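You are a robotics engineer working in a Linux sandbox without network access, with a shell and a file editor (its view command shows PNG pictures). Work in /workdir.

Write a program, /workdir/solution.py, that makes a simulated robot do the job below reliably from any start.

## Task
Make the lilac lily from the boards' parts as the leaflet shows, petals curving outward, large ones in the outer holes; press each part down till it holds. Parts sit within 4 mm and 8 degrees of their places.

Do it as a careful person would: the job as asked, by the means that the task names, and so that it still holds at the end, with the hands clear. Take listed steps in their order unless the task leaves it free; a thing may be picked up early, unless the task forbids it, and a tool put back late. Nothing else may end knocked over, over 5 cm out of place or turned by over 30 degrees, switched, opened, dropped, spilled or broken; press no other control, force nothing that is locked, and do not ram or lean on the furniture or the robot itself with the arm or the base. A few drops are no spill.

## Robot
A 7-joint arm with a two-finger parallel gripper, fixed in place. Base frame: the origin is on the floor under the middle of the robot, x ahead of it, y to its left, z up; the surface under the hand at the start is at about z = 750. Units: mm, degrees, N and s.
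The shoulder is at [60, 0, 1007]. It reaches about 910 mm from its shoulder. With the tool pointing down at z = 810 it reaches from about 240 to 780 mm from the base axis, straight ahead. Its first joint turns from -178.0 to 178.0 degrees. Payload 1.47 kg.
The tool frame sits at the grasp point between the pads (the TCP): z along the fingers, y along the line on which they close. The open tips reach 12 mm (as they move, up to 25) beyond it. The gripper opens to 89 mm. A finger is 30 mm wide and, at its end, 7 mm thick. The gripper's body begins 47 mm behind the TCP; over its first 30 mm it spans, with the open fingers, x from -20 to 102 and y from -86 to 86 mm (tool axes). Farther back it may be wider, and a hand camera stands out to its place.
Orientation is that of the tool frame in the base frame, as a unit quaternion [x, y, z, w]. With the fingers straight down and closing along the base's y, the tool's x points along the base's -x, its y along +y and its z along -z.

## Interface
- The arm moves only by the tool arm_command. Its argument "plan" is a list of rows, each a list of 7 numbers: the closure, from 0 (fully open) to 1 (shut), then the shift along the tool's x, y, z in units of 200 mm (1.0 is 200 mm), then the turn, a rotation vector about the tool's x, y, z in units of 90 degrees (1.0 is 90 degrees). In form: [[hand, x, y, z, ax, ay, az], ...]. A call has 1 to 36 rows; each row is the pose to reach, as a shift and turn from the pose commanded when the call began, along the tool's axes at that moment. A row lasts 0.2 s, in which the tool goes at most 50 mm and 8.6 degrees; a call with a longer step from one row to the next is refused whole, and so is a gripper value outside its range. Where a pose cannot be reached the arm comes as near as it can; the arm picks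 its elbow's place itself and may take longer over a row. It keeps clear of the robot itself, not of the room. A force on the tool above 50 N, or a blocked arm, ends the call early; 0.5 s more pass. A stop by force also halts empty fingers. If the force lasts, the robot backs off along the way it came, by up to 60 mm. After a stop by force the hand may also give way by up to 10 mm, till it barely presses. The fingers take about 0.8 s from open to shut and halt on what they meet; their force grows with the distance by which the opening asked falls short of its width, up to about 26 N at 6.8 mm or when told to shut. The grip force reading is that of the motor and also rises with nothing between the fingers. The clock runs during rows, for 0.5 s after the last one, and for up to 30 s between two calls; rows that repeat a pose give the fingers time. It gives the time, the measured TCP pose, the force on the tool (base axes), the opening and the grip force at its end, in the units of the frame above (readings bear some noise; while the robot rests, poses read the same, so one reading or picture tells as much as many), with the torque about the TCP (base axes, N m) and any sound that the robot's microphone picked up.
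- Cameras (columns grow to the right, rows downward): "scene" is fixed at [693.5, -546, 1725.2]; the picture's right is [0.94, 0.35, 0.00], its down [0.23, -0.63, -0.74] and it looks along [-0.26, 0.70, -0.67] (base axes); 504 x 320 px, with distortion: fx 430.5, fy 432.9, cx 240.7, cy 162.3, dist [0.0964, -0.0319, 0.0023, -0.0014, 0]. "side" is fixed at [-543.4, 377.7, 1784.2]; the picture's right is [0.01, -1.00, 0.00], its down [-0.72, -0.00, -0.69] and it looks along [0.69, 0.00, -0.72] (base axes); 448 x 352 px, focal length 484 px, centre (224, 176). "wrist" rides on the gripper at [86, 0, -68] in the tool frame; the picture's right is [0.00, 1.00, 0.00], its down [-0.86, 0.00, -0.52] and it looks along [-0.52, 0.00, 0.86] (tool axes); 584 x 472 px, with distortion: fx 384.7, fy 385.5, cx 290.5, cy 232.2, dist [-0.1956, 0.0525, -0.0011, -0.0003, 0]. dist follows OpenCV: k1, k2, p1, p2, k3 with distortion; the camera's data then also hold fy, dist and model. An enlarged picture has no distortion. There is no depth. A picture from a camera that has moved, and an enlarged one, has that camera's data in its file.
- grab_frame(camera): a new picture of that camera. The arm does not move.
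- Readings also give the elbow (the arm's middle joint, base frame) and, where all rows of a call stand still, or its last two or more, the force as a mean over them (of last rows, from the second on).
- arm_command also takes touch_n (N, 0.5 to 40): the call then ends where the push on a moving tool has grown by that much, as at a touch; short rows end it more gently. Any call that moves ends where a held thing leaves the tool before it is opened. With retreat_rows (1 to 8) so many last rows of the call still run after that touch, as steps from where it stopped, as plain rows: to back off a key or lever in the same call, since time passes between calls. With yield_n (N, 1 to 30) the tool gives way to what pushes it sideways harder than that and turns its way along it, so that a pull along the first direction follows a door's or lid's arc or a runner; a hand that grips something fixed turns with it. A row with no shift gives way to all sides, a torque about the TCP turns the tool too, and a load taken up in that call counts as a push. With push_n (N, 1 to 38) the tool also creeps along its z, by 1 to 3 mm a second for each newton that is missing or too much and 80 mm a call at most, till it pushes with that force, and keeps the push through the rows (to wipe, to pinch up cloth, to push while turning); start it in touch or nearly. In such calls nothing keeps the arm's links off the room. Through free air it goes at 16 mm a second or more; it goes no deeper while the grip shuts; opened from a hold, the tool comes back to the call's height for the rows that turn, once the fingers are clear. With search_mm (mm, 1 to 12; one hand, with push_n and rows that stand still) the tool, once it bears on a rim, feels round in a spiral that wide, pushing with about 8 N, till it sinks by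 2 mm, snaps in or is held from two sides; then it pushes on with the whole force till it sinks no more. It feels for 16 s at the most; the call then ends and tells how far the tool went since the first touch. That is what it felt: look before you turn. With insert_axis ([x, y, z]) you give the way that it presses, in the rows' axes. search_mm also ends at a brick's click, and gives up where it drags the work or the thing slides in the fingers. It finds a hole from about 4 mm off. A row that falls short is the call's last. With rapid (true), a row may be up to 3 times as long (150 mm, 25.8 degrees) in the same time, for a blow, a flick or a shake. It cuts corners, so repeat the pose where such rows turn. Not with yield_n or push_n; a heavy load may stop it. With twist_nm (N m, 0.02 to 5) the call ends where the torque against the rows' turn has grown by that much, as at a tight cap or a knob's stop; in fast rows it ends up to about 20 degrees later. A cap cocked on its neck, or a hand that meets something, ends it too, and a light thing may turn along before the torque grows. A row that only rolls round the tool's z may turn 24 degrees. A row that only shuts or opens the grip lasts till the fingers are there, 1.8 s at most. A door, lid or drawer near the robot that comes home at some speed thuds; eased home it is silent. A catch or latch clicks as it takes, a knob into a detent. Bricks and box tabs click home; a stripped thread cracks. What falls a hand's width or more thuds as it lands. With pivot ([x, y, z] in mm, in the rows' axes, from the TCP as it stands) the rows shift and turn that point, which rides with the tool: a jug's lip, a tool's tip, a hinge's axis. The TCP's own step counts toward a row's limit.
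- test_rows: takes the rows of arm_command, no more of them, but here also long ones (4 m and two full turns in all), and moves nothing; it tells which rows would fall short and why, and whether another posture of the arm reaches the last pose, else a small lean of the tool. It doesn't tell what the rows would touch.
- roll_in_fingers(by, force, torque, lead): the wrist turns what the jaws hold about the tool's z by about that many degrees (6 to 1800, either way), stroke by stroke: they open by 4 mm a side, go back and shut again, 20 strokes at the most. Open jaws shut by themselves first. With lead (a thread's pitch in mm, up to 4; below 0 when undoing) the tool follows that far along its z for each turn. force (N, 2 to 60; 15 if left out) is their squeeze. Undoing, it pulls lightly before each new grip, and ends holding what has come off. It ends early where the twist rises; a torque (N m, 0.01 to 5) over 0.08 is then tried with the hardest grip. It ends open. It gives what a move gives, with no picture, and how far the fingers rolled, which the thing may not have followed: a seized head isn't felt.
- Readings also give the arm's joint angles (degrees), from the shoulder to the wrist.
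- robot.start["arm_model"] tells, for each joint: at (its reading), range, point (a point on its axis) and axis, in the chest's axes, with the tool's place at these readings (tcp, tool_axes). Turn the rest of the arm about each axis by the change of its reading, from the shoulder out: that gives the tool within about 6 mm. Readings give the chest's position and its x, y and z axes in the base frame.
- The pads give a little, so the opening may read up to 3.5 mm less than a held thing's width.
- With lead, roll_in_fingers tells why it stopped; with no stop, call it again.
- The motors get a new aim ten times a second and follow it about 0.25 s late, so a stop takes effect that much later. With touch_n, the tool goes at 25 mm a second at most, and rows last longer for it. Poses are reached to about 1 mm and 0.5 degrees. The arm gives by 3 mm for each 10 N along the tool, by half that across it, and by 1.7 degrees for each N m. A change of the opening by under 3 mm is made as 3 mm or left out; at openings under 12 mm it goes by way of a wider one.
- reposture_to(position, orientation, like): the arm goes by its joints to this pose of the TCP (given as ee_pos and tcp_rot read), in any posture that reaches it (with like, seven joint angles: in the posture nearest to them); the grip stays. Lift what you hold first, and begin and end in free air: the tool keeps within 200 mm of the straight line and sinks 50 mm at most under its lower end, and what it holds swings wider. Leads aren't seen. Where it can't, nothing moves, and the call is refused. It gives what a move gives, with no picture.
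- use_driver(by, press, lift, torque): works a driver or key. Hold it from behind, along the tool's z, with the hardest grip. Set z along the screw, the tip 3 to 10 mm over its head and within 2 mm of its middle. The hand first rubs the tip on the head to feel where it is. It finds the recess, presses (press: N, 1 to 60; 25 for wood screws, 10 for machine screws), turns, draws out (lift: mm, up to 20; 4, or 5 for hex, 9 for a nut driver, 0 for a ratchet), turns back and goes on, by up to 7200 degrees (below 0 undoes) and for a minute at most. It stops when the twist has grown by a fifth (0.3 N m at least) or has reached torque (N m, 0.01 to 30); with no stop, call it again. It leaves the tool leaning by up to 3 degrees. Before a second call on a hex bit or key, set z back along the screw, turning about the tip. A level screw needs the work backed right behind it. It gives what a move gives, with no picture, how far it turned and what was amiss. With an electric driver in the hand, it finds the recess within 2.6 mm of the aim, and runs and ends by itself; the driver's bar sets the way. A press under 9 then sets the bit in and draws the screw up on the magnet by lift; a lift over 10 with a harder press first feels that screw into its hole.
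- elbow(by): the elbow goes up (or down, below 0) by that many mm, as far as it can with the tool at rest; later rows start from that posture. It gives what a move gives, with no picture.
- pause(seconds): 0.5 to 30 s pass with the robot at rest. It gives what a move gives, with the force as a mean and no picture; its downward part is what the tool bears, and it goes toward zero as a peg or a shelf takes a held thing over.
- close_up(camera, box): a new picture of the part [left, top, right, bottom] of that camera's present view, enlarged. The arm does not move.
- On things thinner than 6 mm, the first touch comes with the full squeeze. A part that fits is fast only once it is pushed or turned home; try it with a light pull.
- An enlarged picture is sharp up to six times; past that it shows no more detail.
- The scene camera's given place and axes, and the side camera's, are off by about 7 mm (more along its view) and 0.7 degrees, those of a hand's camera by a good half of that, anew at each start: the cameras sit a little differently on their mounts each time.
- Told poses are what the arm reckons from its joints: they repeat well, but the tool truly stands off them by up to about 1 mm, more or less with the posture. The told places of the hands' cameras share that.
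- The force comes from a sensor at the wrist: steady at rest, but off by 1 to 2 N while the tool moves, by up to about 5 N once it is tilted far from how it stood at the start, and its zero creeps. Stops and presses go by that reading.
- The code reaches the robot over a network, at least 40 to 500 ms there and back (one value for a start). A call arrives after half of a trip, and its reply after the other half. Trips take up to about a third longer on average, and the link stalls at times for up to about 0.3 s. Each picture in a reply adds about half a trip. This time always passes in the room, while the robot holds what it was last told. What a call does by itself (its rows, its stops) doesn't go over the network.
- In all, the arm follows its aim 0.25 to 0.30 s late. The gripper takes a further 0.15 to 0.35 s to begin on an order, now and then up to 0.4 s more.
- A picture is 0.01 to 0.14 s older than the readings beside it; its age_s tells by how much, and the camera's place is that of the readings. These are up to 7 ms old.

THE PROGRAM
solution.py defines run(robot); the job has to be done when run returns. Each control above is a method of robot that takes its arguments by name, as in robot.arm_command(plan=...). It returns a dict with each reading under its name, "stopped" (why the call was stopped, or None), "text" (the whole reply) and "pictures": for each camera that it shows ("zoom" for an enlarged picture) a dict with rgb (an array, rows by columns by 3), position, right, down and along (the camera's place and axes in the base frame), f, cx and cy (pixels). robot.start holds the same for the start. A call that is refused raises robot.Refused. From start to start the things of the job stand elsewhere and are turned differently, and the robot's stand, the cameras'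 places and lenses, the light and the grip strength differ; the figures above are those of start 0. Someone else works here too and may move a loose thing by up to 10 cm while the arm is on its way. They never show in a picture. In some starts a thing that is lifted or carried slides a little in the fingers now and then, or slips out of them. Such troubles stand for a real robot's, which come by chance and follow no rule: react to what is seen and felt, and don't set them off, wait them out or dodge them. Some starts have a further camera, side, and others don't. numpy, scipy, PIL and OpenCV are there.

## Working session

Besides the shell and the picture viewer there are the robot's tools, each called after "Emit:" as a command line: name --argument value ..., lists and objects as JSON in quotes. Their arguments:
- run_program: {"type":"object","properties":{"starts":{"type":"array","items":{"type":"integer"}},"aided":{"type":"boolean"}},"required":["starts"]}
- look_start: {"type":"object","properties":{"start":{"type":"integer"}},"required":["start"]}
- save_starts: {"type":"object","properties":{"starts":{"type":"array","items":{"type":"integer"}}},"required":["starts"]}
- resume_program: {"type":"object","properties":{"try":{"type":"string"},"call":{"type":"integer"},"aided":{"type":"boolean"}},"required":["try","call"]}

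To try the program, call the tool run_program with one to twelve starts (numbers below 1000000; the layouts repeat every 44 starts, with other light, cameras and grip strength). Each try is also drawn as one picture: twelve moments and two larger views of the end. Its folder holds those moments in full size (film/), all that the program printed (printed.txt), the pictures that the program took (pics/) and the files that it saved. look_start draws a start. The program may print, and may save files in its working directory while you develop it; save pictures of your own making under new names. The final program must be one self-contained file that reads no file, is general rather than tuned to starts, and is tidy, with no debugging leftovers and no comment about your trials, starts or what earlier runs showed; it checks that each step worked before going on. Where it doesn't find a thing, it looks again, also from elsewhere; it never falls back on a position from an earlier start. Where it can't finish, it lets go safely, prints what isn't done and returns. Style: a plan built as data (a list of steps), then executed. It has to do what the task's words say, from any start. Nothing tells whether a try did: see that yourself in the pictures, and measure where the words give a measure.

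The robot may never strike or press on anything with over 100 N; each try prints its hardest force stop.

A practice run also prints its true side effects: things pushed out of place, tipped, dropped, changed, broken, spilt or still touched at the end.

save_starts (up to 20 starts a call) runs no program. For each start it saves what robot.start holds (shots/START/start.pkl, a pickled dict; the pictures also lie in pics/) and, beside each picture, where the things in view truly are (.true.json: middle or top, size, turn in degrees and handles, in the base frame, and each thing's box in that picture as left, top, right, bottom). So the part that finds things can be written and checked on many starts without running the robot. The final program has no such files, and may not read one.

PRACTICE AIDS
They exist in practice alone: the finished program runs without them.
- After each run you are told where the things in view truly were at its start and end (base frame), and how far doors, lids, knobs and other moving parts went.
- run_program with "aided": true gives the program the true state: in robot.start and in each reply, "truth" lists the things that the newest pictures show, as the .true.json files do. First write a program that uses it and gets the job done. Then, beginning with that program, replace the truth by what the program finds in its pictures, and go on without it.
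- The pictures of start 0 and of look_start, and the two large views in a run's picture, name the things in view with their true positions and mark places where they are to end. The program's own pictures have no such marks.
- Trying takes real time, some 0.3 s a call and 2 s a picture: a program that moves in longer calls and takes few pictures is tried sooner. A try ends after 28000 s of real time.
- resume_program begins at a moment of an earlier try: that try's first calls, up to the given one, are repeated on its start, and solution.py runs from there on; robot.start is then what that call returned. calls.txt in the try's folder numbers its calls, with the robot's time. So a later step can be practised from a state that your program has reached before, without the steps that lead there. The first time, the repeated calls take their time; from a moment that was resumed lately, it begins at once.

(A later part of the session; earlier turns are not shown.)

```bash
cd /workdir && cat src/40_arm.py src/50_bench.py
```

```text
# ---------------------------------------------------------------- free space

class Setback(Exception):
    """Something did not go as planned, and can be tried again."""


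class Stuck(Exception):
    """There is no way to go on."""


def hand_height(tool, opening):
    low, high, margin = hand_boxes(opening)
    up = tool[2, :3] * [1, -np.sign(tool[2, 1]), 1]
    return (tool[2, 3] + np.minimum(low * up, high * up).sum(1) - TABLE - 2 * margin).min()


class Space:
    """Tells how much room the hand, the arm and a carried part have among given points."""

    def __init__(self, points):
        self.points, self.columns = points, points.T.copy()
        self.tree = cKDTree(points)

    def hand_gap(self, tool, opening, sweep=0, closing=False):
        """With sweep, also on the way in along the tool's z; with closing, also between the pads."""
        low, high, margin = hand_boxes(opening)
        low[:, 2] -= sweep
        if closing:
            low[0, 1] = -high[0, 1]
        x, y, z = tool[:3, :3].T @ self.columns - (tool[:3, 3] @ tool[:3, :3])[:, None]
        y = abs(y)
        near = (z < 45) & (y < 115) & (abs(x) < np.where(z < -22, 140, 35))
        gaps = [np.maximum(low[:, k, None] - v[near], v[near] - high[:, k, None])
                for k, v in enumerate((x, y, z))]
        return (np.maximum(np.maximum(*gaps[:2]), gaps[2]) - margin[:, None]).min(initial=20)

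    def hand_room(self, tool, opening, sweep=0, closing=False):
        height = hand_height(tool, opening)
        return height if height < 0 else min(height, self.hand_gap(tool, opening, sweep, closing))

    def way_out(self, tool, opening):
        """How far the hand has to draw back to be clear."""
        return next((back for back in range(20, 110, 10) if self.hand_gap(
            tool @ shift(-back * Z), opening, closing=True) > 13), 110)

    def arm_room(self, q):
        tool, elbow, wrist = forward(q)
        centres = np.stack([tool[..., :3, 3] - back * tool[..., :3, 2] for back in (180, 245)]
                           + [wrist + t * (elbow - wrist) for t in np.linspace(0, 1, 6)], -2)
        reach = self.tree.query(centres, distance_upper_bound=120)[0]
        radii = np.r_[52, 55, 70, 60, 70, 80, 90, 90]
        return (np.minimum(reach, centres[..., 2] - TABLE - 15) - radii).min(-1)

    def part_gap(self, points):
        return self.tree.query(points, distance_upper_bound=40)[0].min(initial=40)

    def part_room(self, points):
        return min(self.part_gap(points), points[:, 2].min() - TABLE)

    def posture(self, tool, near, then=()):
        """Good joint angles for a pose, from which straight moves reach the poses that follow."""
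        options = postures(tool)
        if len(options):
            options = options[self.arm_room(options) > 12]
        cost = awkwardness(options) + 0.1 * abs(options - near).sum(1)
        for q in options[cost.argsort()[:9:4]]:
            end = q
            for goal in then:
                end = track(end, goal)
                if end is None or self.arm_room(end) < 5 or abs(end - q).max() > 50:
                    break
            else:
                return q
        return None

    def room_along(self, start, end, opening, load):
        q = np.linspace(start, end, int(np.ceil(abs(end - start).max() / 2.5)) + 1)
        room = self.arm_room(q).min()
        for tool in forward(q)[0]:
            room = min(room, self.hand_room(tool, opening, closing=True))
            if load is not None:
                room = min(room, self.part_room(apply(tool, load)))
            if room < 0:
                break
        return room

    def route(self, start, end, opening, load):
        """Postures to go through, by the shortest way that has room."""
        stops = np.array([start, end, *detours(start), *detours(end)])
        rooms = np.array([self.room_along(q, q, opening, load) for q in stops])
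        wanted = (np.minimum.outer(rooms, rooms) - 2).clip(1, 15)
        legs = abs(stops[:, None] - stops).max(-1) + 25 * (1 - np.eye(len(stops))) + 4 * (15 - wanted)
        queue, reached = [(0, 0, [0])], set()
        while queue:
            _, cost, way = heappop(queue)
            before, last = ([0] + way)[-2:]
            if last not in reached and self.room_along(
                    stops[before], stops[last], opening, load) > wanted[before, last]:
                if last == 1:
                    return list(stops[way[1:]])
                reached.add(last)
                for stop, leg in enumerate(legs[last]):
                    heappush(queue, (cost + leg + legs[stop, 1] * (stop != 1), cost + leg, way + [stop]))
        return None


def detours(q):
    """Postures with the tool drawn back, raised or drawn in from where it is."""
    tool = forward(q)[0]
    inward = -unit(tool[:3, 3] * [1, 1, 0])
    goals = [tool @ shift(-80 * Z)] + [shift(max(0, TABLE + height - tool[2, 3]) * Z + way * inward) @ tool
                                       for height, way in product((170, 260, 370), (0, 70, 160))]
    found = [track(q, goal) for goal in goals]
    return [tucked(q)] + [other for other in found if other is not None and other is not q]


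def tucked(q):
    return np.array([heading(forward(q)[0][:3, 3] - SHOULDER), 0, 0, 90, 0, 90, q[6]])


# ---------------------------------------------------------------- the arm

class Arm:
    """The robot's controls, in poses of the base frame."""

    def __init__(self, robot):
        self.robot = robot
        self.snaps = 0
        self.read(robot.start, np.eye(4))
        self.asked = self.opening

    def read(self, reply, aim):
        self.reply = reply
        self.tool = frame(Rotation.from_quat(reply["tcp_rot"]).as_matrix(), reply["ee_pos"])
        arrived = length((aim - self.tool)[:3, 3]) < 2.5 and turn_between(aim, self.tool) < 1.5
        self.aim = aim if arrived and not reply.get("stopped") else self.tool
        self.joints = np.array(reply["joint angles"], float)
        self.force = np.array(reply["ft_force"], float)
        self.opening, self.squeeze = reply["gripper_width"], reply["gripper_force"]
        self.snaps += str(reply.get("heard")).count("snap") - str(reply.get("heard")).count("pop")

    def rows(self, motions, **options):
        closure = float(np.clip(1 - self.asked / OPEN, 0, 1))
        plan = [[closure, *(motion / [200, 200, 200, 90, 90, 90]).tolist()] for motion in motions]
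        self.read(self.robot.arm_command(plan=plan, **options), self.aim @ twist(motions[-1]))
        return not self.reply["stopped"]

    def fingers(self, opening):
        if opening != self.asked:
            self.asked = opening
            self.rows(np.zeros((1, 6)))

    def move(self, goal, step=30, **options):
        """Goes straight to a pose, by so many mm a row; tells whether nothing stopped it."""
        motion = untwist(inverse(self.aim) @ goal)
        count = int(min(36, max(length(motion[:3]) / step, length(motion[3:]) / 7.5) + 1))
        return self.rows(np.outer(np.arange(1, count + 1) / count, motion), **options)

    def move_by(self, offset, step=30, **options):
        return self.move(shift(offset) @ self.aim, step, **options)

    def press(self, force, unloaded, **options):
        """Presses down, then eases off; `unloaded` is the upward force that is read in free air."""
        self.rows(np.zeros((6, 6)), push_n=float(np.clip(force + unloaded, 1, 38)),
                  insert_axis=(-self.tool[2, :3]).tolist(), **options)
        for _ in range(4):
            if self.force[2] - unloaded > 4:
                self.move_by((self.force[2] - unloaded) / 3.2 * Z)
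        self.aim = self.tool

    def swing(self, q, splits=2):
        """Goes by the joints, in halves where the whole way is too curved or is refused."""
        if abs(q - self.joints).max() < 0.5:
            return True
        tools = forward(np.linspace(self.joints, q, 15))[0]
        path, goal = tools[:, :3, 3], tools[-1]
        sag = min(path[0, 2], path[-1, 2]) - path[:, 2].min()
        bow = length(path - np.linspace(path[0], path[-1], 15)).max()
        if sag < 35 and bow < 150:
            try:
                self.read(self.robot.reposture_to(
                    position=goal[:3, 3].tolist(), like=q.tolist(),
                    orientation=Rotation.from_matrix(goal[:3, :3]).as_quat().tolist()), goal)
                return not self.reply["stopped"]
            except self.robot.Refused:
                pass
        if not splits:
            end = track(self.joints, goal)
            return end is not None and abs(end - q).max() < 20 and self.move(goal, 45)
        return self.swing((self.joints + q) / 2, splits - 1) and self.swing(q, splits - 1)


class Camera:
    """Takes views with one of the robot's cameras."""

    def __init__(self, arm, name):
        self.arm, self.name, self.lens = arm, name, arm.robot.start["pictures"][name]
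        self.fixed = name != "wrist"
        self.mount = np.eye(4)
        self.doubt = np.array((8, 8, 15, 1, 1, 1) if self.fixed else (4, 4, 6, 0.5, 0.5, 0.5))

    @property
    def told(self):
        return camera_pose(self.lens) if self.fixed else self.arm.tool @ CAMERA

    def box_around(self, points):
        lens, size = self.lens, np.array(self.lens["rgb"].shape[1::-1])
        seen = apply(inverse(self.told @ self.mount), points)
        rays = (seen[:, :2] / np.maximum(seen[:, 2:], 1)).clip(-1, 1)
        bulge = np.polyval([*lens.get("dist", [0, 0])[1::-1], 1], length(rays) ** 2)
        pixels = (rays * bulge[:, None] * lens["f"] + [lens["cx"], lens["cy"]]).clip(0, size)
        half = (np.ptp(pixels, axis=0) / 2 + (8 if self.fixed else 45)).clip(size / 12, size / 2)
        middle = ((pixels.min(0) + pixels.max(0)) / 2).clip(half, size - half)
        return np.r_[middle - half, middle + half].astype(int).tolist()

    def view(self, points, screens=np.zeros((0, 4))):
        """A view enlarged to the points; `screens` are balls that may stand in the way."""
        arm = self.arm
        reply = arm.robot.close_up(camera=self.name, box=self.box_around(points))
        view = View(reply["pictures"]["zoom"], self.told, self.mount, points.mean(0))
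        view.mark_hand(arm.tool, hand_corners(arm.opening)[:, :None if self.fixed else 4])
        if self.fixed:
            view.mark_balls(np.vstack([arm_balls(arm.joints), screens]))
        return view


# ---------------------------------------------------------------- what is on the table

def board_pattern(x, y):
    return 2 * ((abs(x) < 120) & (abs(y) < 75)) - 1 * ((abs(x) < 140) & (abs(y) < 95))


def holder_pattern(x, y):
    return 2 * (np.hypot(x, y) < 55) - 1 * (np.hypot(x, y) < 75)


def leaflet_pattern(x, y):
    return (y < 90) * (2 * ((abs(x) < 140 + 0.15 * y) & (y > 0)) - 1 * ((abs(x) < 175) & (y > -30)))


def within(centre, radius):
    return lambda points: length((points - centre)[..., :2]) < radius


def surroundings(point, radius):
    """Points that mark out a flat space around a point."""
    return np.vstack([point + spin(2, range(0, 360, 30))[:, :3, :3] @ [radius, 0, z] for z in (-20, 60)])


def viewpoints(point, distance, tool, views):
    """Tool poses that look at a point; those that are handy and unlike earlier views cost least."""
    bearing, elevation, roll = np.array(list(product(
        range(0, 360, 30), (82, 70, 58, 46, 34), range(0, 360, 30)))).T
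    cameras = (shift(point) @ spin(2, bearing) @ spin(1, 270 - elevation) @ spin(2, roll)
               @ shift(-distance * Z))
    tools = cameras @ inverse(CAMERA)
    cost = between(tools[:, :3, 2], -Z) + 0.15 * turn_between(tools, tool)
    for view in views:
        cost += 4 * np.maximum(0, 48 - between(cameras[:, :3, 2], point - view.pose[:3, 3]))
    return zip(cost, tools)


def cheapest(options, judge, patience):
    """Judges (cost, ...) options, cheap ones first, until so many have passed; returns the best."""
    passed = []
    for option in sorted(options, key=lambda option: option[0]):
        if len(passed) == patience or any(best.cost < option[0] + 3 for best in passed):
            break
        passed += filter(None, [judge(*option)])
    return min(passed, key=lambda best: best.cost, default=None)


Stance = namedtuple("Stance", "cost posture")

# In the frame of the row of boards (x to the right, y to the back): the room that is left to the craft
# supplies and the desk lamp around the work place, and the spots inside it where a part may be laid.
KEEP_OUT = np.vstack([Shape().box((-700, 215, 0), (800, 500, 45), 20).skin,
                      Shape().box((520, -130, 0), (800, 215, 45), 20).skin,
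                      Shape().turned([(160, 290), (160, 480)], 48).skin[::7] + [-550, 270, 0]])
RESTING_SPOTS = np.array([(x, y, 0) for x, y in product(range(-480, 331, 30), range(-30, 141, 17))
                          if x > -290 or y < 60])


class Bench:
    """Keeps track of the things on the table, and takes the hand safely among them."""

    def __init__(self, robot, kinds):
        self.arm = Arm(robot)
        self.kinds = kinds
        self.wrist = Camera(self.arm, "wrist")
        self.fixed = [Camera(self.arm, name) for name in robot.start["pictures"] if name != "wrist"]
        self.things, self.flower = [], []
        self.held = self.lost_at = self.row = None
        self.leaflet = self.keep_out = np.zeros((0, 3))
        tops = [camera.lens["position"] for camera in self.fixed]
        self.masts = np.vstack([np.linspace([*top[:2], TABLE], top, 60) for top in tops])

    def the(self, kind):
        return next(thing for thing in self.flower + self.things if thing.kind is kind)

    def loose_parts(self):
        return [thing for thing in self.things
                if thing.kind.freedom is LOOSE and thing not in self.flower]

    def space(self, without=()):
        return Space(np.vstack([self.masts, self.leaflet, self.keep_out]
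                               + [thing.skin for thing in self.things if thing not in without]))

    def travel(self, q):
        """Goes to a posture; tells whether there was a way."""
        arm = self.arm
        load = apply(inverse(self.held.tool), self.held.skin[::5]) if self.held else None
        space = self.space()
        if not self.held and arm.asked > 35 and space.hand_room(forward(q)[0], arm.opening) < 15:
            arm.fingers(25)

        def room(tool):
            posture = track(arm.joints, tool)
            return -np.inf if posture is None else space.room_along(posture, posture, arm.opening, load)

        for _ in range(3):
            way = space.route(arm.joints, q, arm.opening, load)
            if way or room(arm.tool) > 15:
                break
            arm.move(max((shift(40 * unit(step)) @ arm.aim for step in (
                -arm.aim[:3, 2], Z, Z + X, Z - X, Z + Y, Z - Y)), key=room), 5, touch_n=5)
        if way and not all(arm.swing(posture) for posture in way):
            raise Setback("the arm was stopped on its way")
        return bool(way)

    def open_wide(self):
        """Takes empty fingers out of the camera's view as far as there is room."""
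        arm, space = self.arm, self.space()
        for opening in (OPEN, 65, 45):
            if not self.held and arm.asked < opening - 5 and space.hand_room(arm.tool, opening) > 6:
                arm.fingers(opening)

    def views(self, points, cameras=None):
        """Views of the points as the arm stands, by all cameras unless some are named."""
        screens = np.c_[self.leaflet, np.full(len(self.leaflet), 12)]
        views = [camera.view(points, screens) for camera in cameras or [self.wrist, *self.fixed]]
        if self.held:
            self.held.follow(self.arm.tool)
            for view in views:
                view.hidden |= cv2.dilate(view.silhouette(self.held), None,
                                          iterations=int(2 * view.scale) + 1)
        return views

    def look_at(self, point, distance, views=()):
        """The given views and, if the arm can take it, one more from another side."""
        arm, space = self.arm, self.space()

        def judge(cost, tool):
            if tool[2, 3] > TABLE + 150 and space.hand_room(tool, OPEN, closing=True) > 15:
                q = space.posture(tool, arm.joints)
                if q is not None and awkwardness(q) < 30:
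                    return Stance(cost + 0.2 * abs(q - arm.joints).max(), q)

        stance = cheapest(viewpoints(point, distance, arm.tool, views), judge, 12)
        if stance and self.travel(stance.posture):
            self.open_wide()
            return [*views, *self.views(surroundings(point, distance), [self.wrist])]
        return list(views)

    def overview(self, bearings):
        views = []
        for bearing in sorted(bearings, reverse=bool(heading(self.arm.tool[:3, 3]) > 15)):
            camera = spin(2, bearing) @ shift([450, 0, TABLE + 480]) @ spin(1, 170) @ spin(2, -90)
            q = self.space().posture(camera @ inverse(CAMERA), self.arm.joints)
            if q is not None and self.travel(q):
                views += self.views(surroundings(apply(camera, 480 * Z), 600), [self.wrist])
        return views

    def take_stock(self):
        """Finds the boards, the holder and the leaflet, then the parts around the boards."""
        for bearings in ((-22, 12, 46), (-45, -15, 15, 45, 75), (-60, -30, 0, 30, 60, 90)):
            views = self.overview(bearings)
            if self.find_furniture(views):
                break
        else:
            raise Setback("the boards, the holder and the leaflet were not all found")
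        boards = sorted(self.things[:2], key=lambda b: length(b.middle - self.arm.tool[:3, 3]))
        surveys = []
        for board, other in (boards, boards[::-1]):
            surveys.append(self.survey(board.middle, 400))
            views += surveys[-1] + self.views(np.vstack([other.skin, self.the(HOLDER).skin]), self.fixed)
        for board, survey in zip(boards, surveys):
            self.find_again(board, survey[:-len(self.fixed)])
        calibrate([self.wrist], self.things, [v for v in views if v.mount is self.wrist.mount], 10)
        for camera in self.fixed:
            aim_roughly(camera.mount, boards, views)
        calibrate([self.wrist, *self.fixed], self.things, views, 10)
        for board, survey in zip(boards, surveys):
            for colour in (lilac,) if board.kind is PETAL_BOARD else (green, white):
                self.find_parts(colour, survey, board.middle, 270)
        calibrate([self.wrist, *self.fixed], self.things, views, 3)

    def find_furniture(self, views):
        """The petal board is to the left, the stem board to the right, the leaflet behind them."""
        in_reach, yaws = within(0, 850), range(0, 180, 4)
        score, first = find_patch(views, wood, 8, board_pattern, yaws, in_reach)
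        if score < 0.3:
            return False
        score, second = find_patch(views, wood, 8, board_pattern, yaws, lambda points: (
            within(first[:3, 3], 650)(points) & ~within(first[:3, 3], 280)(points)
            & in_reach(points) & ~within(0, 300)(points)))
        if score < 0.3:
            return False
        right, left = sorted([first, second], key=lambda pose: heading(pose[:3, 3]))
        row = shift((left + right)[:3, 3] / 2) @ spin(2, heading((right - left)[:3, 3]))
        score, holder = find_patch(views, pale, 16, holder_pattern, [0], within(row[:3, 3], 230))
        other_score, leaflet = find_patch(
            views, pale, 0, leaflet_pattern, heading(row[:3, 0]) + np.arange(-24, 25, 3),
            within(apply(row, 200 * Y), 220))
        if min(score, other_score) < 0.4:
            return False
        left, right = (pose @ spin(2, 180 * (pose[:3, 0] @ row[:3, 0] < 0)) for pose in (left, right))
        self.flower = [Thing(HOLDER, holder)]
        self.things = [Thing(PETAL_BOARD, left), Thing(STEM_BOARD, right), *self.flower]
        self.leaflet = apply(leaflet @ spin(0, -30), Shape().box((-152, -5, 0), (152, 10, 420), 12).skin)
        self.row, self.keep_out = row, apply(row, KEEP_OUT)
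        return True

    def survey(self, point, distance):
        """Three views from the wrist, then one from each fixed camera."""
        views = []
        for _ in range(3):
            views = self.look_at(point, distance, views)
        return views + self.views(surroundings(point, 0.6 * distance), self.fixed)

    def group(self, thing):
        """A thing and all that is fast to it."""
        fast = [other for other in self.flower if other.kind is not LEAVES]
        return fast if thing in fast else [thing]

    def confirm(self, base, views):
        """Refines the place of a board or of the flower; searches for it unless it is clearly there."""
        if Fit(self.group(base), views, self.things, SETTLED).solve(4) < 0.55:
            self.glance_at(base)

    def find_again(self, base, views):
        """Searches for a board, or for the flower, around where it was."""
        moved = self.flower if base in self.flower else [base]
        base, before = moved[0], Fit(moved, views, self.things, SETTLED)
        before.equations(1)
        if before.match > 0.6:
            return
        height, pattern = (16, holder_pattern) if base.kind is HOLDER else (8, board_pattern)
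        yaws = heading(base.pose[:3, 0]) + np.arange(-44, 45, 4)
        score, found = find_patch(views, base.kind.colour, height, pattern, yaws,
                                  within(base.middle, 130))
        turns = range(-60, 61, 20) if len(moved) > 2 else [0]
        changes = [np.eye(4)] + [(shift((found - base.pose)[:3, 3]) @ about(base.middle, spin(2, yaw))
                                  if base.kind is HOLDER else found @ inverse(base.pose))
                                 for yaw in turns if score > 0.3]
        trials = [[Thing(thing.kind, change @ thing.pose) for thing in moved] for change in changes]
        others = [thing for thing in self.things if thing not in moved]
        best = max((Fit(trial, views, others + trial) for trial in trials), key=lambda fit: fit.solve(10))
        if best.match > base.kind.likely and best.matched > 1.2 * before.matched + 20:
            for thing, copy in zip(moved, best.things):
                thing.pose = copy.pose

    def glance_at(self, base, cameras=None):
        """Looks, as the arm stands, whether a board or the flower has been moved."""
        group = self.group(base)
        points = np.vstack([surroundings(group[0].middle, 160), *(thing.skin for thing in group)])
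        self.find_again(base, self.views(points, cameras))

    def forget(self, part):
        self.things.remove(part)
        self.flower = [thing for thing in self.flower if thing is not part]
        self.lost_at = part.middle

    def find_parts(self, colour, views, centre, radius):
        """Checks the known parts of a colour near a spot, and looks there for the missing ones."""
        for part in self.loose_parts():
            if part.kind.colour is colour and within(centre, radius)(part.middle):
                shown = coloured_share(views, colour, part.skin)[1] > 1
                if shown.mean() > 0.7 and Fit([part], views, self.things).solve() < part.kind.likely:
                    self.forget(part)
        stand = self.the(STEM_BOARD)
        for kind, hole in zip((STEM, STAMENS), stand.kind.shape.holes):
            part = Thing(kind, stand.pose @ shift([*hole[:2], 8]))
            if kind in self.missing(colour) and Fit([part], views, self.things).solve() > kind.likely:
                self.things.append(part)
        if self.missing(colour):
            self.things += discover(self.missing(colour), views, centre, radius, self.things)

    def missing(self, colour):
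        kinds = [kind for kind in self.kinds if kind.colour is colour]
        for thing in self.things:
            if thing.kind in kinds:
                kinds.remove(thing.kind)
        return kinds

    def look_again(self, colour, spot, distance=260):
        views = self.survey(spot, distance)
        if len(views) > 1:
            for base in self.things[:3]:
                if within(spot, 130)(base.skin).mean() > 0.3:
                    self.find_again(base, views)
            self.find_parts(colour, views, spot, 0.6 * distance)

    def locate(self, kind):
        """The loose parts of a kind. If none is known, searches ever farther afield."""
        home, other = self.the(PETAL_BOARD), self.the(STEM_BOARD)
        if kind.colour is not lilac:
            home, other = other, home
        spots = [] if self.lost_at is None else [self.lost_at]
        spots += [home.middle, self.the(HOLDER).middle,
                  *apply(home.pose, list(product((-150, 150), (110, -110), [0]))), other.middle]
        for spot in spots:
            if not any(part.kind is kind for part in self.loose_parts()):
                self.look_again(kind.colour, np.r_[spot[:2], TABLE + 20], 330)
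        return [part for part in self.loose_parts() if part.kind is kind]
```

```bash
cd /workdir && cat src/60_grips.py src/70_planner.py
```

```text
# ---------------------------------------------------------------- ways to hold the parts

# hold: the tool's pose in the part's frame. lead: the same from its foot, once it is squeezed.
# shut: the opening that is asked for. rolls: the fingers turn the part square to them as they close.
# serves: the most that it is good for.
Grip = namedtuple("Grip", "hold lead width shut rolls serves cost")
MOVE, STAND, HOME = range(3)
BLADES = {LARGE: LARGE_BLADE, SMALL: SMALL_BLADE}
FLATTEST = 0.48


def between_pads(points, tool, opening):
    """Those points, in the tool frame, that the pads would close on."""
    local = apply(inverse(tool), points)
    behind_tips = tip_depth(opening) - local[:, 2]
    return local[(abs(local[:, 0]) < 15) & (behind_tips > 0) & (behind_tips < 38)]


def grips_at(kind, site, leans, depths, shut=0.0, rolls=False, serves=HOME, cost=0):
    """Grips that close along a site's y, lean from its -z and reach beyond it by the depths."""
    grips = []
    for lean, depth, flip in product(leans, depths, (0, 180)):
        tool = site @ spin(1, 180 + lean) @ spin(2, flip) @ shift((depth - tip_depth(16)) * Z)
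        across = between_pads(kind.shape.skin, tool @ shift(rolls * (19 - depth) * Z), 16)[:, 1]
        width = np.ptp(across)
        hold = tool @ shift([0, across.min() + width / 2, tip_depth(16) - tip_depth(width)])
        lead = inverse(Thing(kind, np.eye(4), hold, FLATTEST).foot) @ hold
        grips.append(Grip(hold, lead, width, shut * width, rolls, serves,
                          cost + 1.5 * (max(depths) - depth)))
    return grips


def face_site(blade, station):
    spine, normal = blade_spine(blade)
    return shift(spine[station]) @ aligning(-Y, normal[station])


def edge_site(blade, station):
    return shift(apply(face_site(blade, station), -4 * Y)) @ spin(2, 90)


def both_ways(*angles):
    return sorted({sign * angle for angle in angles for sign in (1, -1)})


def round_grips(kind, height, leans, depths, **how):
    return [grip for yaw in range(0, 180, 15) for grip in grips_at(
        kind, shift(height * Z) @ spin(2, yaw), both_ways(*leans), depths, **how)]


def petal_grips(kind, edges, reach):
    """A petal is pressed home by its edges; the pads have to reach so far over its widest place."""
    blade, grips = BLADES[kind], []
    for station in (3, 4, 5, 6, 7, 9):
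        depths = [depth for depth in range(-6, 9, 2) if depth + blade.widths[station] > 7]
        grips += grips_at(kind, face_site(blade, station), both_ways(55, 65, 75, 90, 115), depths,
                          rolls=True, serves=STAND if station < 9 else MOVE, cost=4 * abs(station - 5))
    for station in edges:
        for grip in grips_at(kind, edge_site(blade, station), range(-150, 151, 15), (2, 5, 8, 11, 14)):
            x, _, z = apply(inverse(grip.hold), edge_site(blade, 7)[:3, 3])
            cover = min(tip_depth(grip.width) - z, 19 - abs(x))
            grips.append(grip._replace(serves=HOME if cover > reach else STAND,
                                       cost=2.5 * max(0, 12 - cover)))
    return grips


def leaf_grips():
    """The leaf pair is held lightly, as its bore closes in a firm grip."""
    grips = grips_at(LEAVES, shift(10 * Z), both_ways(0, 15, 30, 45, 150, 180), (-4, -1, 2, 5), shut=0.87)
    grips = [grip for grip in grips if grip.width < 15]
    for yaw in (90, -90):
        grips += grips_at(LEAVES, spin(2, yaw) @ face_site(LEAF_BLADE, 5), both_ways(70, 90),
                          (0, 3, 6, 9), shut=0.55, rolls=True, cost=20)
    return grips


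def rough_grips(part):
    """Firm grips on any stretch of a part as it lies, to take it to where it can be gripped well."""
    shape, level, grips = part.kind.shape, frame(part.pose[:3, :3].T), []
    for point, yaw, tilt in product(shape.sample(14), range(0, 180, 30), (0, 30, -30)):
        site = shift(point) @ level @ spin(2, yaw) @ spin(0, tilt)
        for grip in grips_at(part.kind, site, both_ways(0, 25, 50), (5, 9), serves=MOVE):
            _, y, z = between_pads(shape.skin, grip.hold, grip.width).T
            contact = max(z[side * y > (side * y).max() - 1.5].min() for side in (1, -1))
            bite = tip_depth(grip.width) - contact
            if grip.width < 50 and bite > 1:
                grips.append(grip._replace(cost=20 + grip.width + 6 * max(0, 7 - bite)))
    return grips


GRIP_MAKERS = {
    STEM: lambda: (round_grips(STEM, 122, (0, 15, 30), [12])
                   + round_grips(STEM, 67, (45, 55, 65), range(-4, 9, 2), cost=15)),
    LEAVES: leaf_grips,
    CALYX: lambda: round_grips(CALYX, 28, (0, 15, 30, 45, 60, 90, 135, 180), (5, 9)),
    LARGE: lambda: petal_grips(LARGE, (4, 6, 7, 8, 9), 9),
    SMALL: lambda: petal_grips(SMALL, (5, 7, 8, 9), -2),
    STAMENS: lambda: round_grips(STAMENS, 92, (0, 15, 30, 45, 55), range(-3, 13, 3))}


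@lru_cache
def grips_of(kind):
    return GRIP_MAKERS[kind]()


# ---------------------------------------------------------------- choosing grips and seats

HOVER = 10      # the gap over a seat at which a part is lined up
LIFT = 60       # a part is lifted by this much before it is carried
APPROACH = 70   # the hand takes a last look from this far behind a grip

# play: the fingers open at least this much wider than a part. room: the least gap around the hand.
Leeway = namedtuple("Leeway", "play room")
ROOMY, TIGHT = Leeway(8, 1.5), Leeway(4, 0.2)


class Seat(namedtuple("Seat", "base spot turn depth final cost", defaults=[0, False, 0])):
    """A place for a part on a base; the part goes on or in by `depth`."""

    @property
    def pose(self):
        base = self.base.pose
        return shift(apply(base, self.spot)) @ spin(2, heading(base[:3, 0])) @ self.turn


Pick = namedtuple("Pick", "cost part grip opening posture seat")
Placing = namedtuple("Placing", "cost seat posture")

# Which way may be up, in a part's own frame, when it is set on the table; the handiest ways first.
# From the last of them, petals and leaves tip over onto their sides.
PETAL_RESTS = [[(1, -0.45, 0.3), (-1, -0.45, 0.3), (0, -1, 0.6)],
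               [(side * x, y, z) for side in (1, -1)
                for x, y, z in ((1, 0.3, -0.1), (0.8, 0.4, 0.5), (0.5, 0.3, 0.8))]]
RESTS = {LARGE: PETAL_RESTS, SMALL: PETAL_RESTS, CALYX: [[Z], [X, Y, -X, -Y]],
         LEAVES: [[Z], [(0, 1, 0.25), (0, -1, 0.25)], [(1, 0, 0.1), (-1, 0, 0.1)]]}


def pick_pose(part, grip):
    """Where the tool goes for a grip, and how wide the part is between the fingers there."""
    tool, skin = part.pose @ grip.hold, part.skin
    if grip.rolls:
        pinched = apply(tool, between_pads(skin, tool, grip.width))
        roll = untwist(aligning(tool[:3, 1], tool[:3, 1] * [1, 1, 0]))
        tool = about(pinched[pinched[:, 2].argmin()], twist(roll / max(1, length(roll) / 50))) @ tool
    local = apply(inverse(tool), skin)
    across = np.r_[0, local[(abs(local[:, 0]) < 17) & (local[:, 2] < tip_depth(16) + 2), 1]]
    return tool @ shift((across.min() + across.max()) / 2 * Y), min(np.ptp(across), OPEN - ROOMY.play)


def closed_opening(grip):
    return max(grip.shut, 0.7 * grip.width)


def release_opening(grip):
    return grip.width + (24 if grip.rolls else 5)


class Planner:
    """Finds a grip on a part and a seat for it that the arm has room and reach for."""

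    def __init__(self, bench, step, part, leeway=ROOMY):
        self.bench, self.step, self.part, self.leeway = bench, step, part, leeway
        self.space = bench.space([part])
        self.homeless, self.trials = set(), 0
        self.own = Space(part.kind.shape.skin)

    def destinations(self, up):
        """Lists of seats, best first, for a part that lay with `up` on top."""
        yield self.final_seats() if self.part.kind is self.step.part else []
        yield [] if self.part.kind in (LEAVES, CALYX) else self.stands()
        handier = True
        for ups in RESTS.get(self.part.kind, []):
            handier = handier and between(np.array(ups), up).min() > 45
            yield sum(map(self.free_spots, ups), []) if handier else []
        yield self.free_spots(up)

    def final_seats(self):
        step, bench = self.step, self.bench
        base = bench.the(step.base)
        offset = heading(bench.the(step.facing).pose[:3, 0]) - heading(base.pose[:3, 0])
        seats = [Seat(base, spot, spin(2, offset + yaw), step.depth, True) for spot, yaw in step.places]
        taken = [thing.pose[:3, 3] for thing in bench.things
                 if thing.kind is step.part and thing is not self.part]
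        return [seat for seat in seats if all(length(seat.pose[:3, 3] - at) > 12 for at in taken)]

    def stands(self):
        """The free holes of the boards."""
        seats, skin = [], self.own.points[::5]
        for base in map(self.bench.the, (STEM_BOARD, PETAL_BOARD)):
            around = self.bench.space([self.part, base])
            holes = [Seat(base, hole - 15 * Z, spin(2, yaw), 16.5)
                     for hole in base.kind.shape.holes for yaw in range(0, 360, 20)]
            seats += [seat for seat in holes if around.part_gap(apply(seat.pose, skin)) > 8]
        return seats

    def free_spots(self, up):
        """Spots on the bare table, beside and between the boards."""
        base, turn = self.bench.the(PETAL_BOARD), aligning(up, Z) @ shift(-self.part.kind.shape.middle)
        turn = shift(-apply(turn, self.own.points)[:, 2].min() * Z) @ turn
        places = apply(self.bench.row, RESTING_SPOTS)
        beside, overhead = (self.space.tree.query(places + height * Z)[0] for height in (0, 150))
        cost = 0.1 * abs(length(places[:, :2]) - 520) - beside.clip(0, 70) - 0.4 * overhead.clip(0, 120)
        spots = apply(inverse(base.pose), places)
        return [Seat(base, spot + drop * Z, spin(2, yaw) @ turn, cost=drop)
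                for spot in spots[cost.argsort()[:4:3]] for drop in (1, 12, 25)
                for yaw in range(0, 360, 45)]

    @cached_property
    def rough_grips(self):
        return rough_grips(self.part)

    def best_pick(self, seats, avoid):
        """The best grip on the part for these seats, if possible unlike those to avoid."""
        part, ups = self.part, np.unique(np.round([seat.turn[2, :3] for seat in seats], 3), axis=0)
        grips = [grip for grip in grips_of(part.kind) + ([] if seats[0].depth else self.rough_grips)
                 if self.suits(grip, seats[0])]
        holds, rolls = np.array([grip.hold for grip in grips]), [grip.rolls for grip in grips]
        tools = part.pose @ holds
        first, slant = between(tools[:, :3, 2], -Z), abs(tools[:, 2, 1])
        last = between(holds[:, None, :3, 2], -ups).min(1)
        hides_foot = (holds[:, :3, 0] * holds[:, :3, 3]).sum(1) > 5
        costs = ([grip.cost for grip in grips] + 0.15 * first + (first - 48).clip(0) + 0.3 * last
                 + (last - 60).clip(0) + 25 * slant ** 2 + 25 * hides_foot * bool(seats[0].depth)
                 + 25 * sum(turn_between(holds, other.hold) < 12 for other in avoid))
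        usable = (first < 65) & (last < 100) & (slant < np.where(rolls, 0.85, 0.7))
        self.trials = 0
        return cheapest([(costs[k], grips[k]) for k in np.flatnonzero(usable)],
                        lambda cost, grip: self.pick(cost, grip, part, seats), 4)

    def suits(self, grip, seat):
        return grip.serves >= (HOME if seat.final else STAND if seat.depth else MOVE)

    def pick(self, cost, grip, part, seats):
        if id(grip) in self.homeless if seats[0].final else self.trials > 600:
            return None
        space, (tool, width), (play, least) = self.space, pick_pose(part, grip), self.leeway
        opening, shut, joints = width + play, closed_opening(grip), self.bench.arm.joints
        if min(hand_height(tool, opening), hand_height(tool, shut)) < 1.5:
            return None
        room = space.hand_gap(tool, opening, APPROACH, closing=part.kind is not LEAVES)
        if (room < least or space.hand_gap(tool, shut) < least
                or self.own.hand_gap(inverse(part.pose) @ tool, opening) < least):
            return None
        posture = space.posture(tool @ shift(-APPROACH * Z), joints, [tool, shift(LIFT * Z) @ tool])
        if posture is None:
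            return None
        placing = self.best_placing(seats, grip, posture, 2)
        if not placing:
            self.homeless.update([id(grip)] * seats[0].final)
            return None
        cost += (2 * max(0, 4 - room) + 0.3 * awkwardness(posture) + 0.02 * abs(posture - joints).max()
                 + placing.cost)
        wider = min(OPEN, opening + 6)
        has_room = space.hand_gap(tool, wider, APPROACH) >= min(room, 4) and hand_height(tool, wider) > 1
        return Pick(cost, part, grip, wider if has_room else opening, posture, placing.seat)

    def best_placing(self, seats, grip, posture, patience=6):
        options, start = [], forward(posture)[0]
        for seat in seats:
            tool = seat.pose @ grip.lead
            backward = -tool[:2, 2] @ unit(tool[:2, 3])
            if self.suits(grip, seat) and (seat.depth or abs(tool[2, 1]) < 0.85):
                options.append((15 * max(0, backward + 0.3) + 0.02 * turn_between(tool, start)
                                + 0.005 * length((tool - start)[:3, 3]) + seat.cost, seat, tool))
        return cheapest(options, lambda *option: self.placing(*option, grip, posture), patience)

    def placing(self, cost, seat, tool, grip, near):
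        space, opening, hover = self.space, release_opening(grip), shift((seat.depth + HOVER) * Z)
        height, least = hand_height(tool, opening), self.leeway.room
        if height < least or not len(postures(hover @ tool)):
            return None
        self.trials += 1
        room = space.hand_gap(tool, opening, APPROACH)
        if (room < least or space.hand_gap(hover @ tool, grip.width) < least
                or space.posture(hover @ tool, near, [tool]) is None):
            return None
        cost += 4 * max(0, 6 - room) + 0.8 * max(0, 25 - height) * bool(seat.depth)
        back = max(space.way_out(tool, opening), self.own.way_out(grip.lead, opening))
        skin, inward = apply(hover @ seat.pose, self.own.points[::4]), -unit(tool[:3, 3] * [1, 1, 0])
        for entry in (20 * Z, 45 * Z, 20 * Z + 60 * inward, 20 * Z + 70 * seat.pose[:3, 1],
                      75 * Z + 60 * inward, 80 * Z):
            way = np.linspace(0.2, 1, 9)[:, None, None] * entry + skin
            start = shift(entry) @ hover @ tool
            if (space.part_room(way[-1]) > 15 and space.hand_room(start, grip.width) > 15
                    and space.part_room(way.reshape(-1, 3)) > 2):
                posture = space.posture(start, near, [hover @ tool, tool, tool @ shift(-back * Z)])
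                if posture is not None:
                    cost += 0.3 * awkwardness(posture) + 0.02 * abs(posture - near).max()
                    return Placing(cost, seat, posture)
        return None
```

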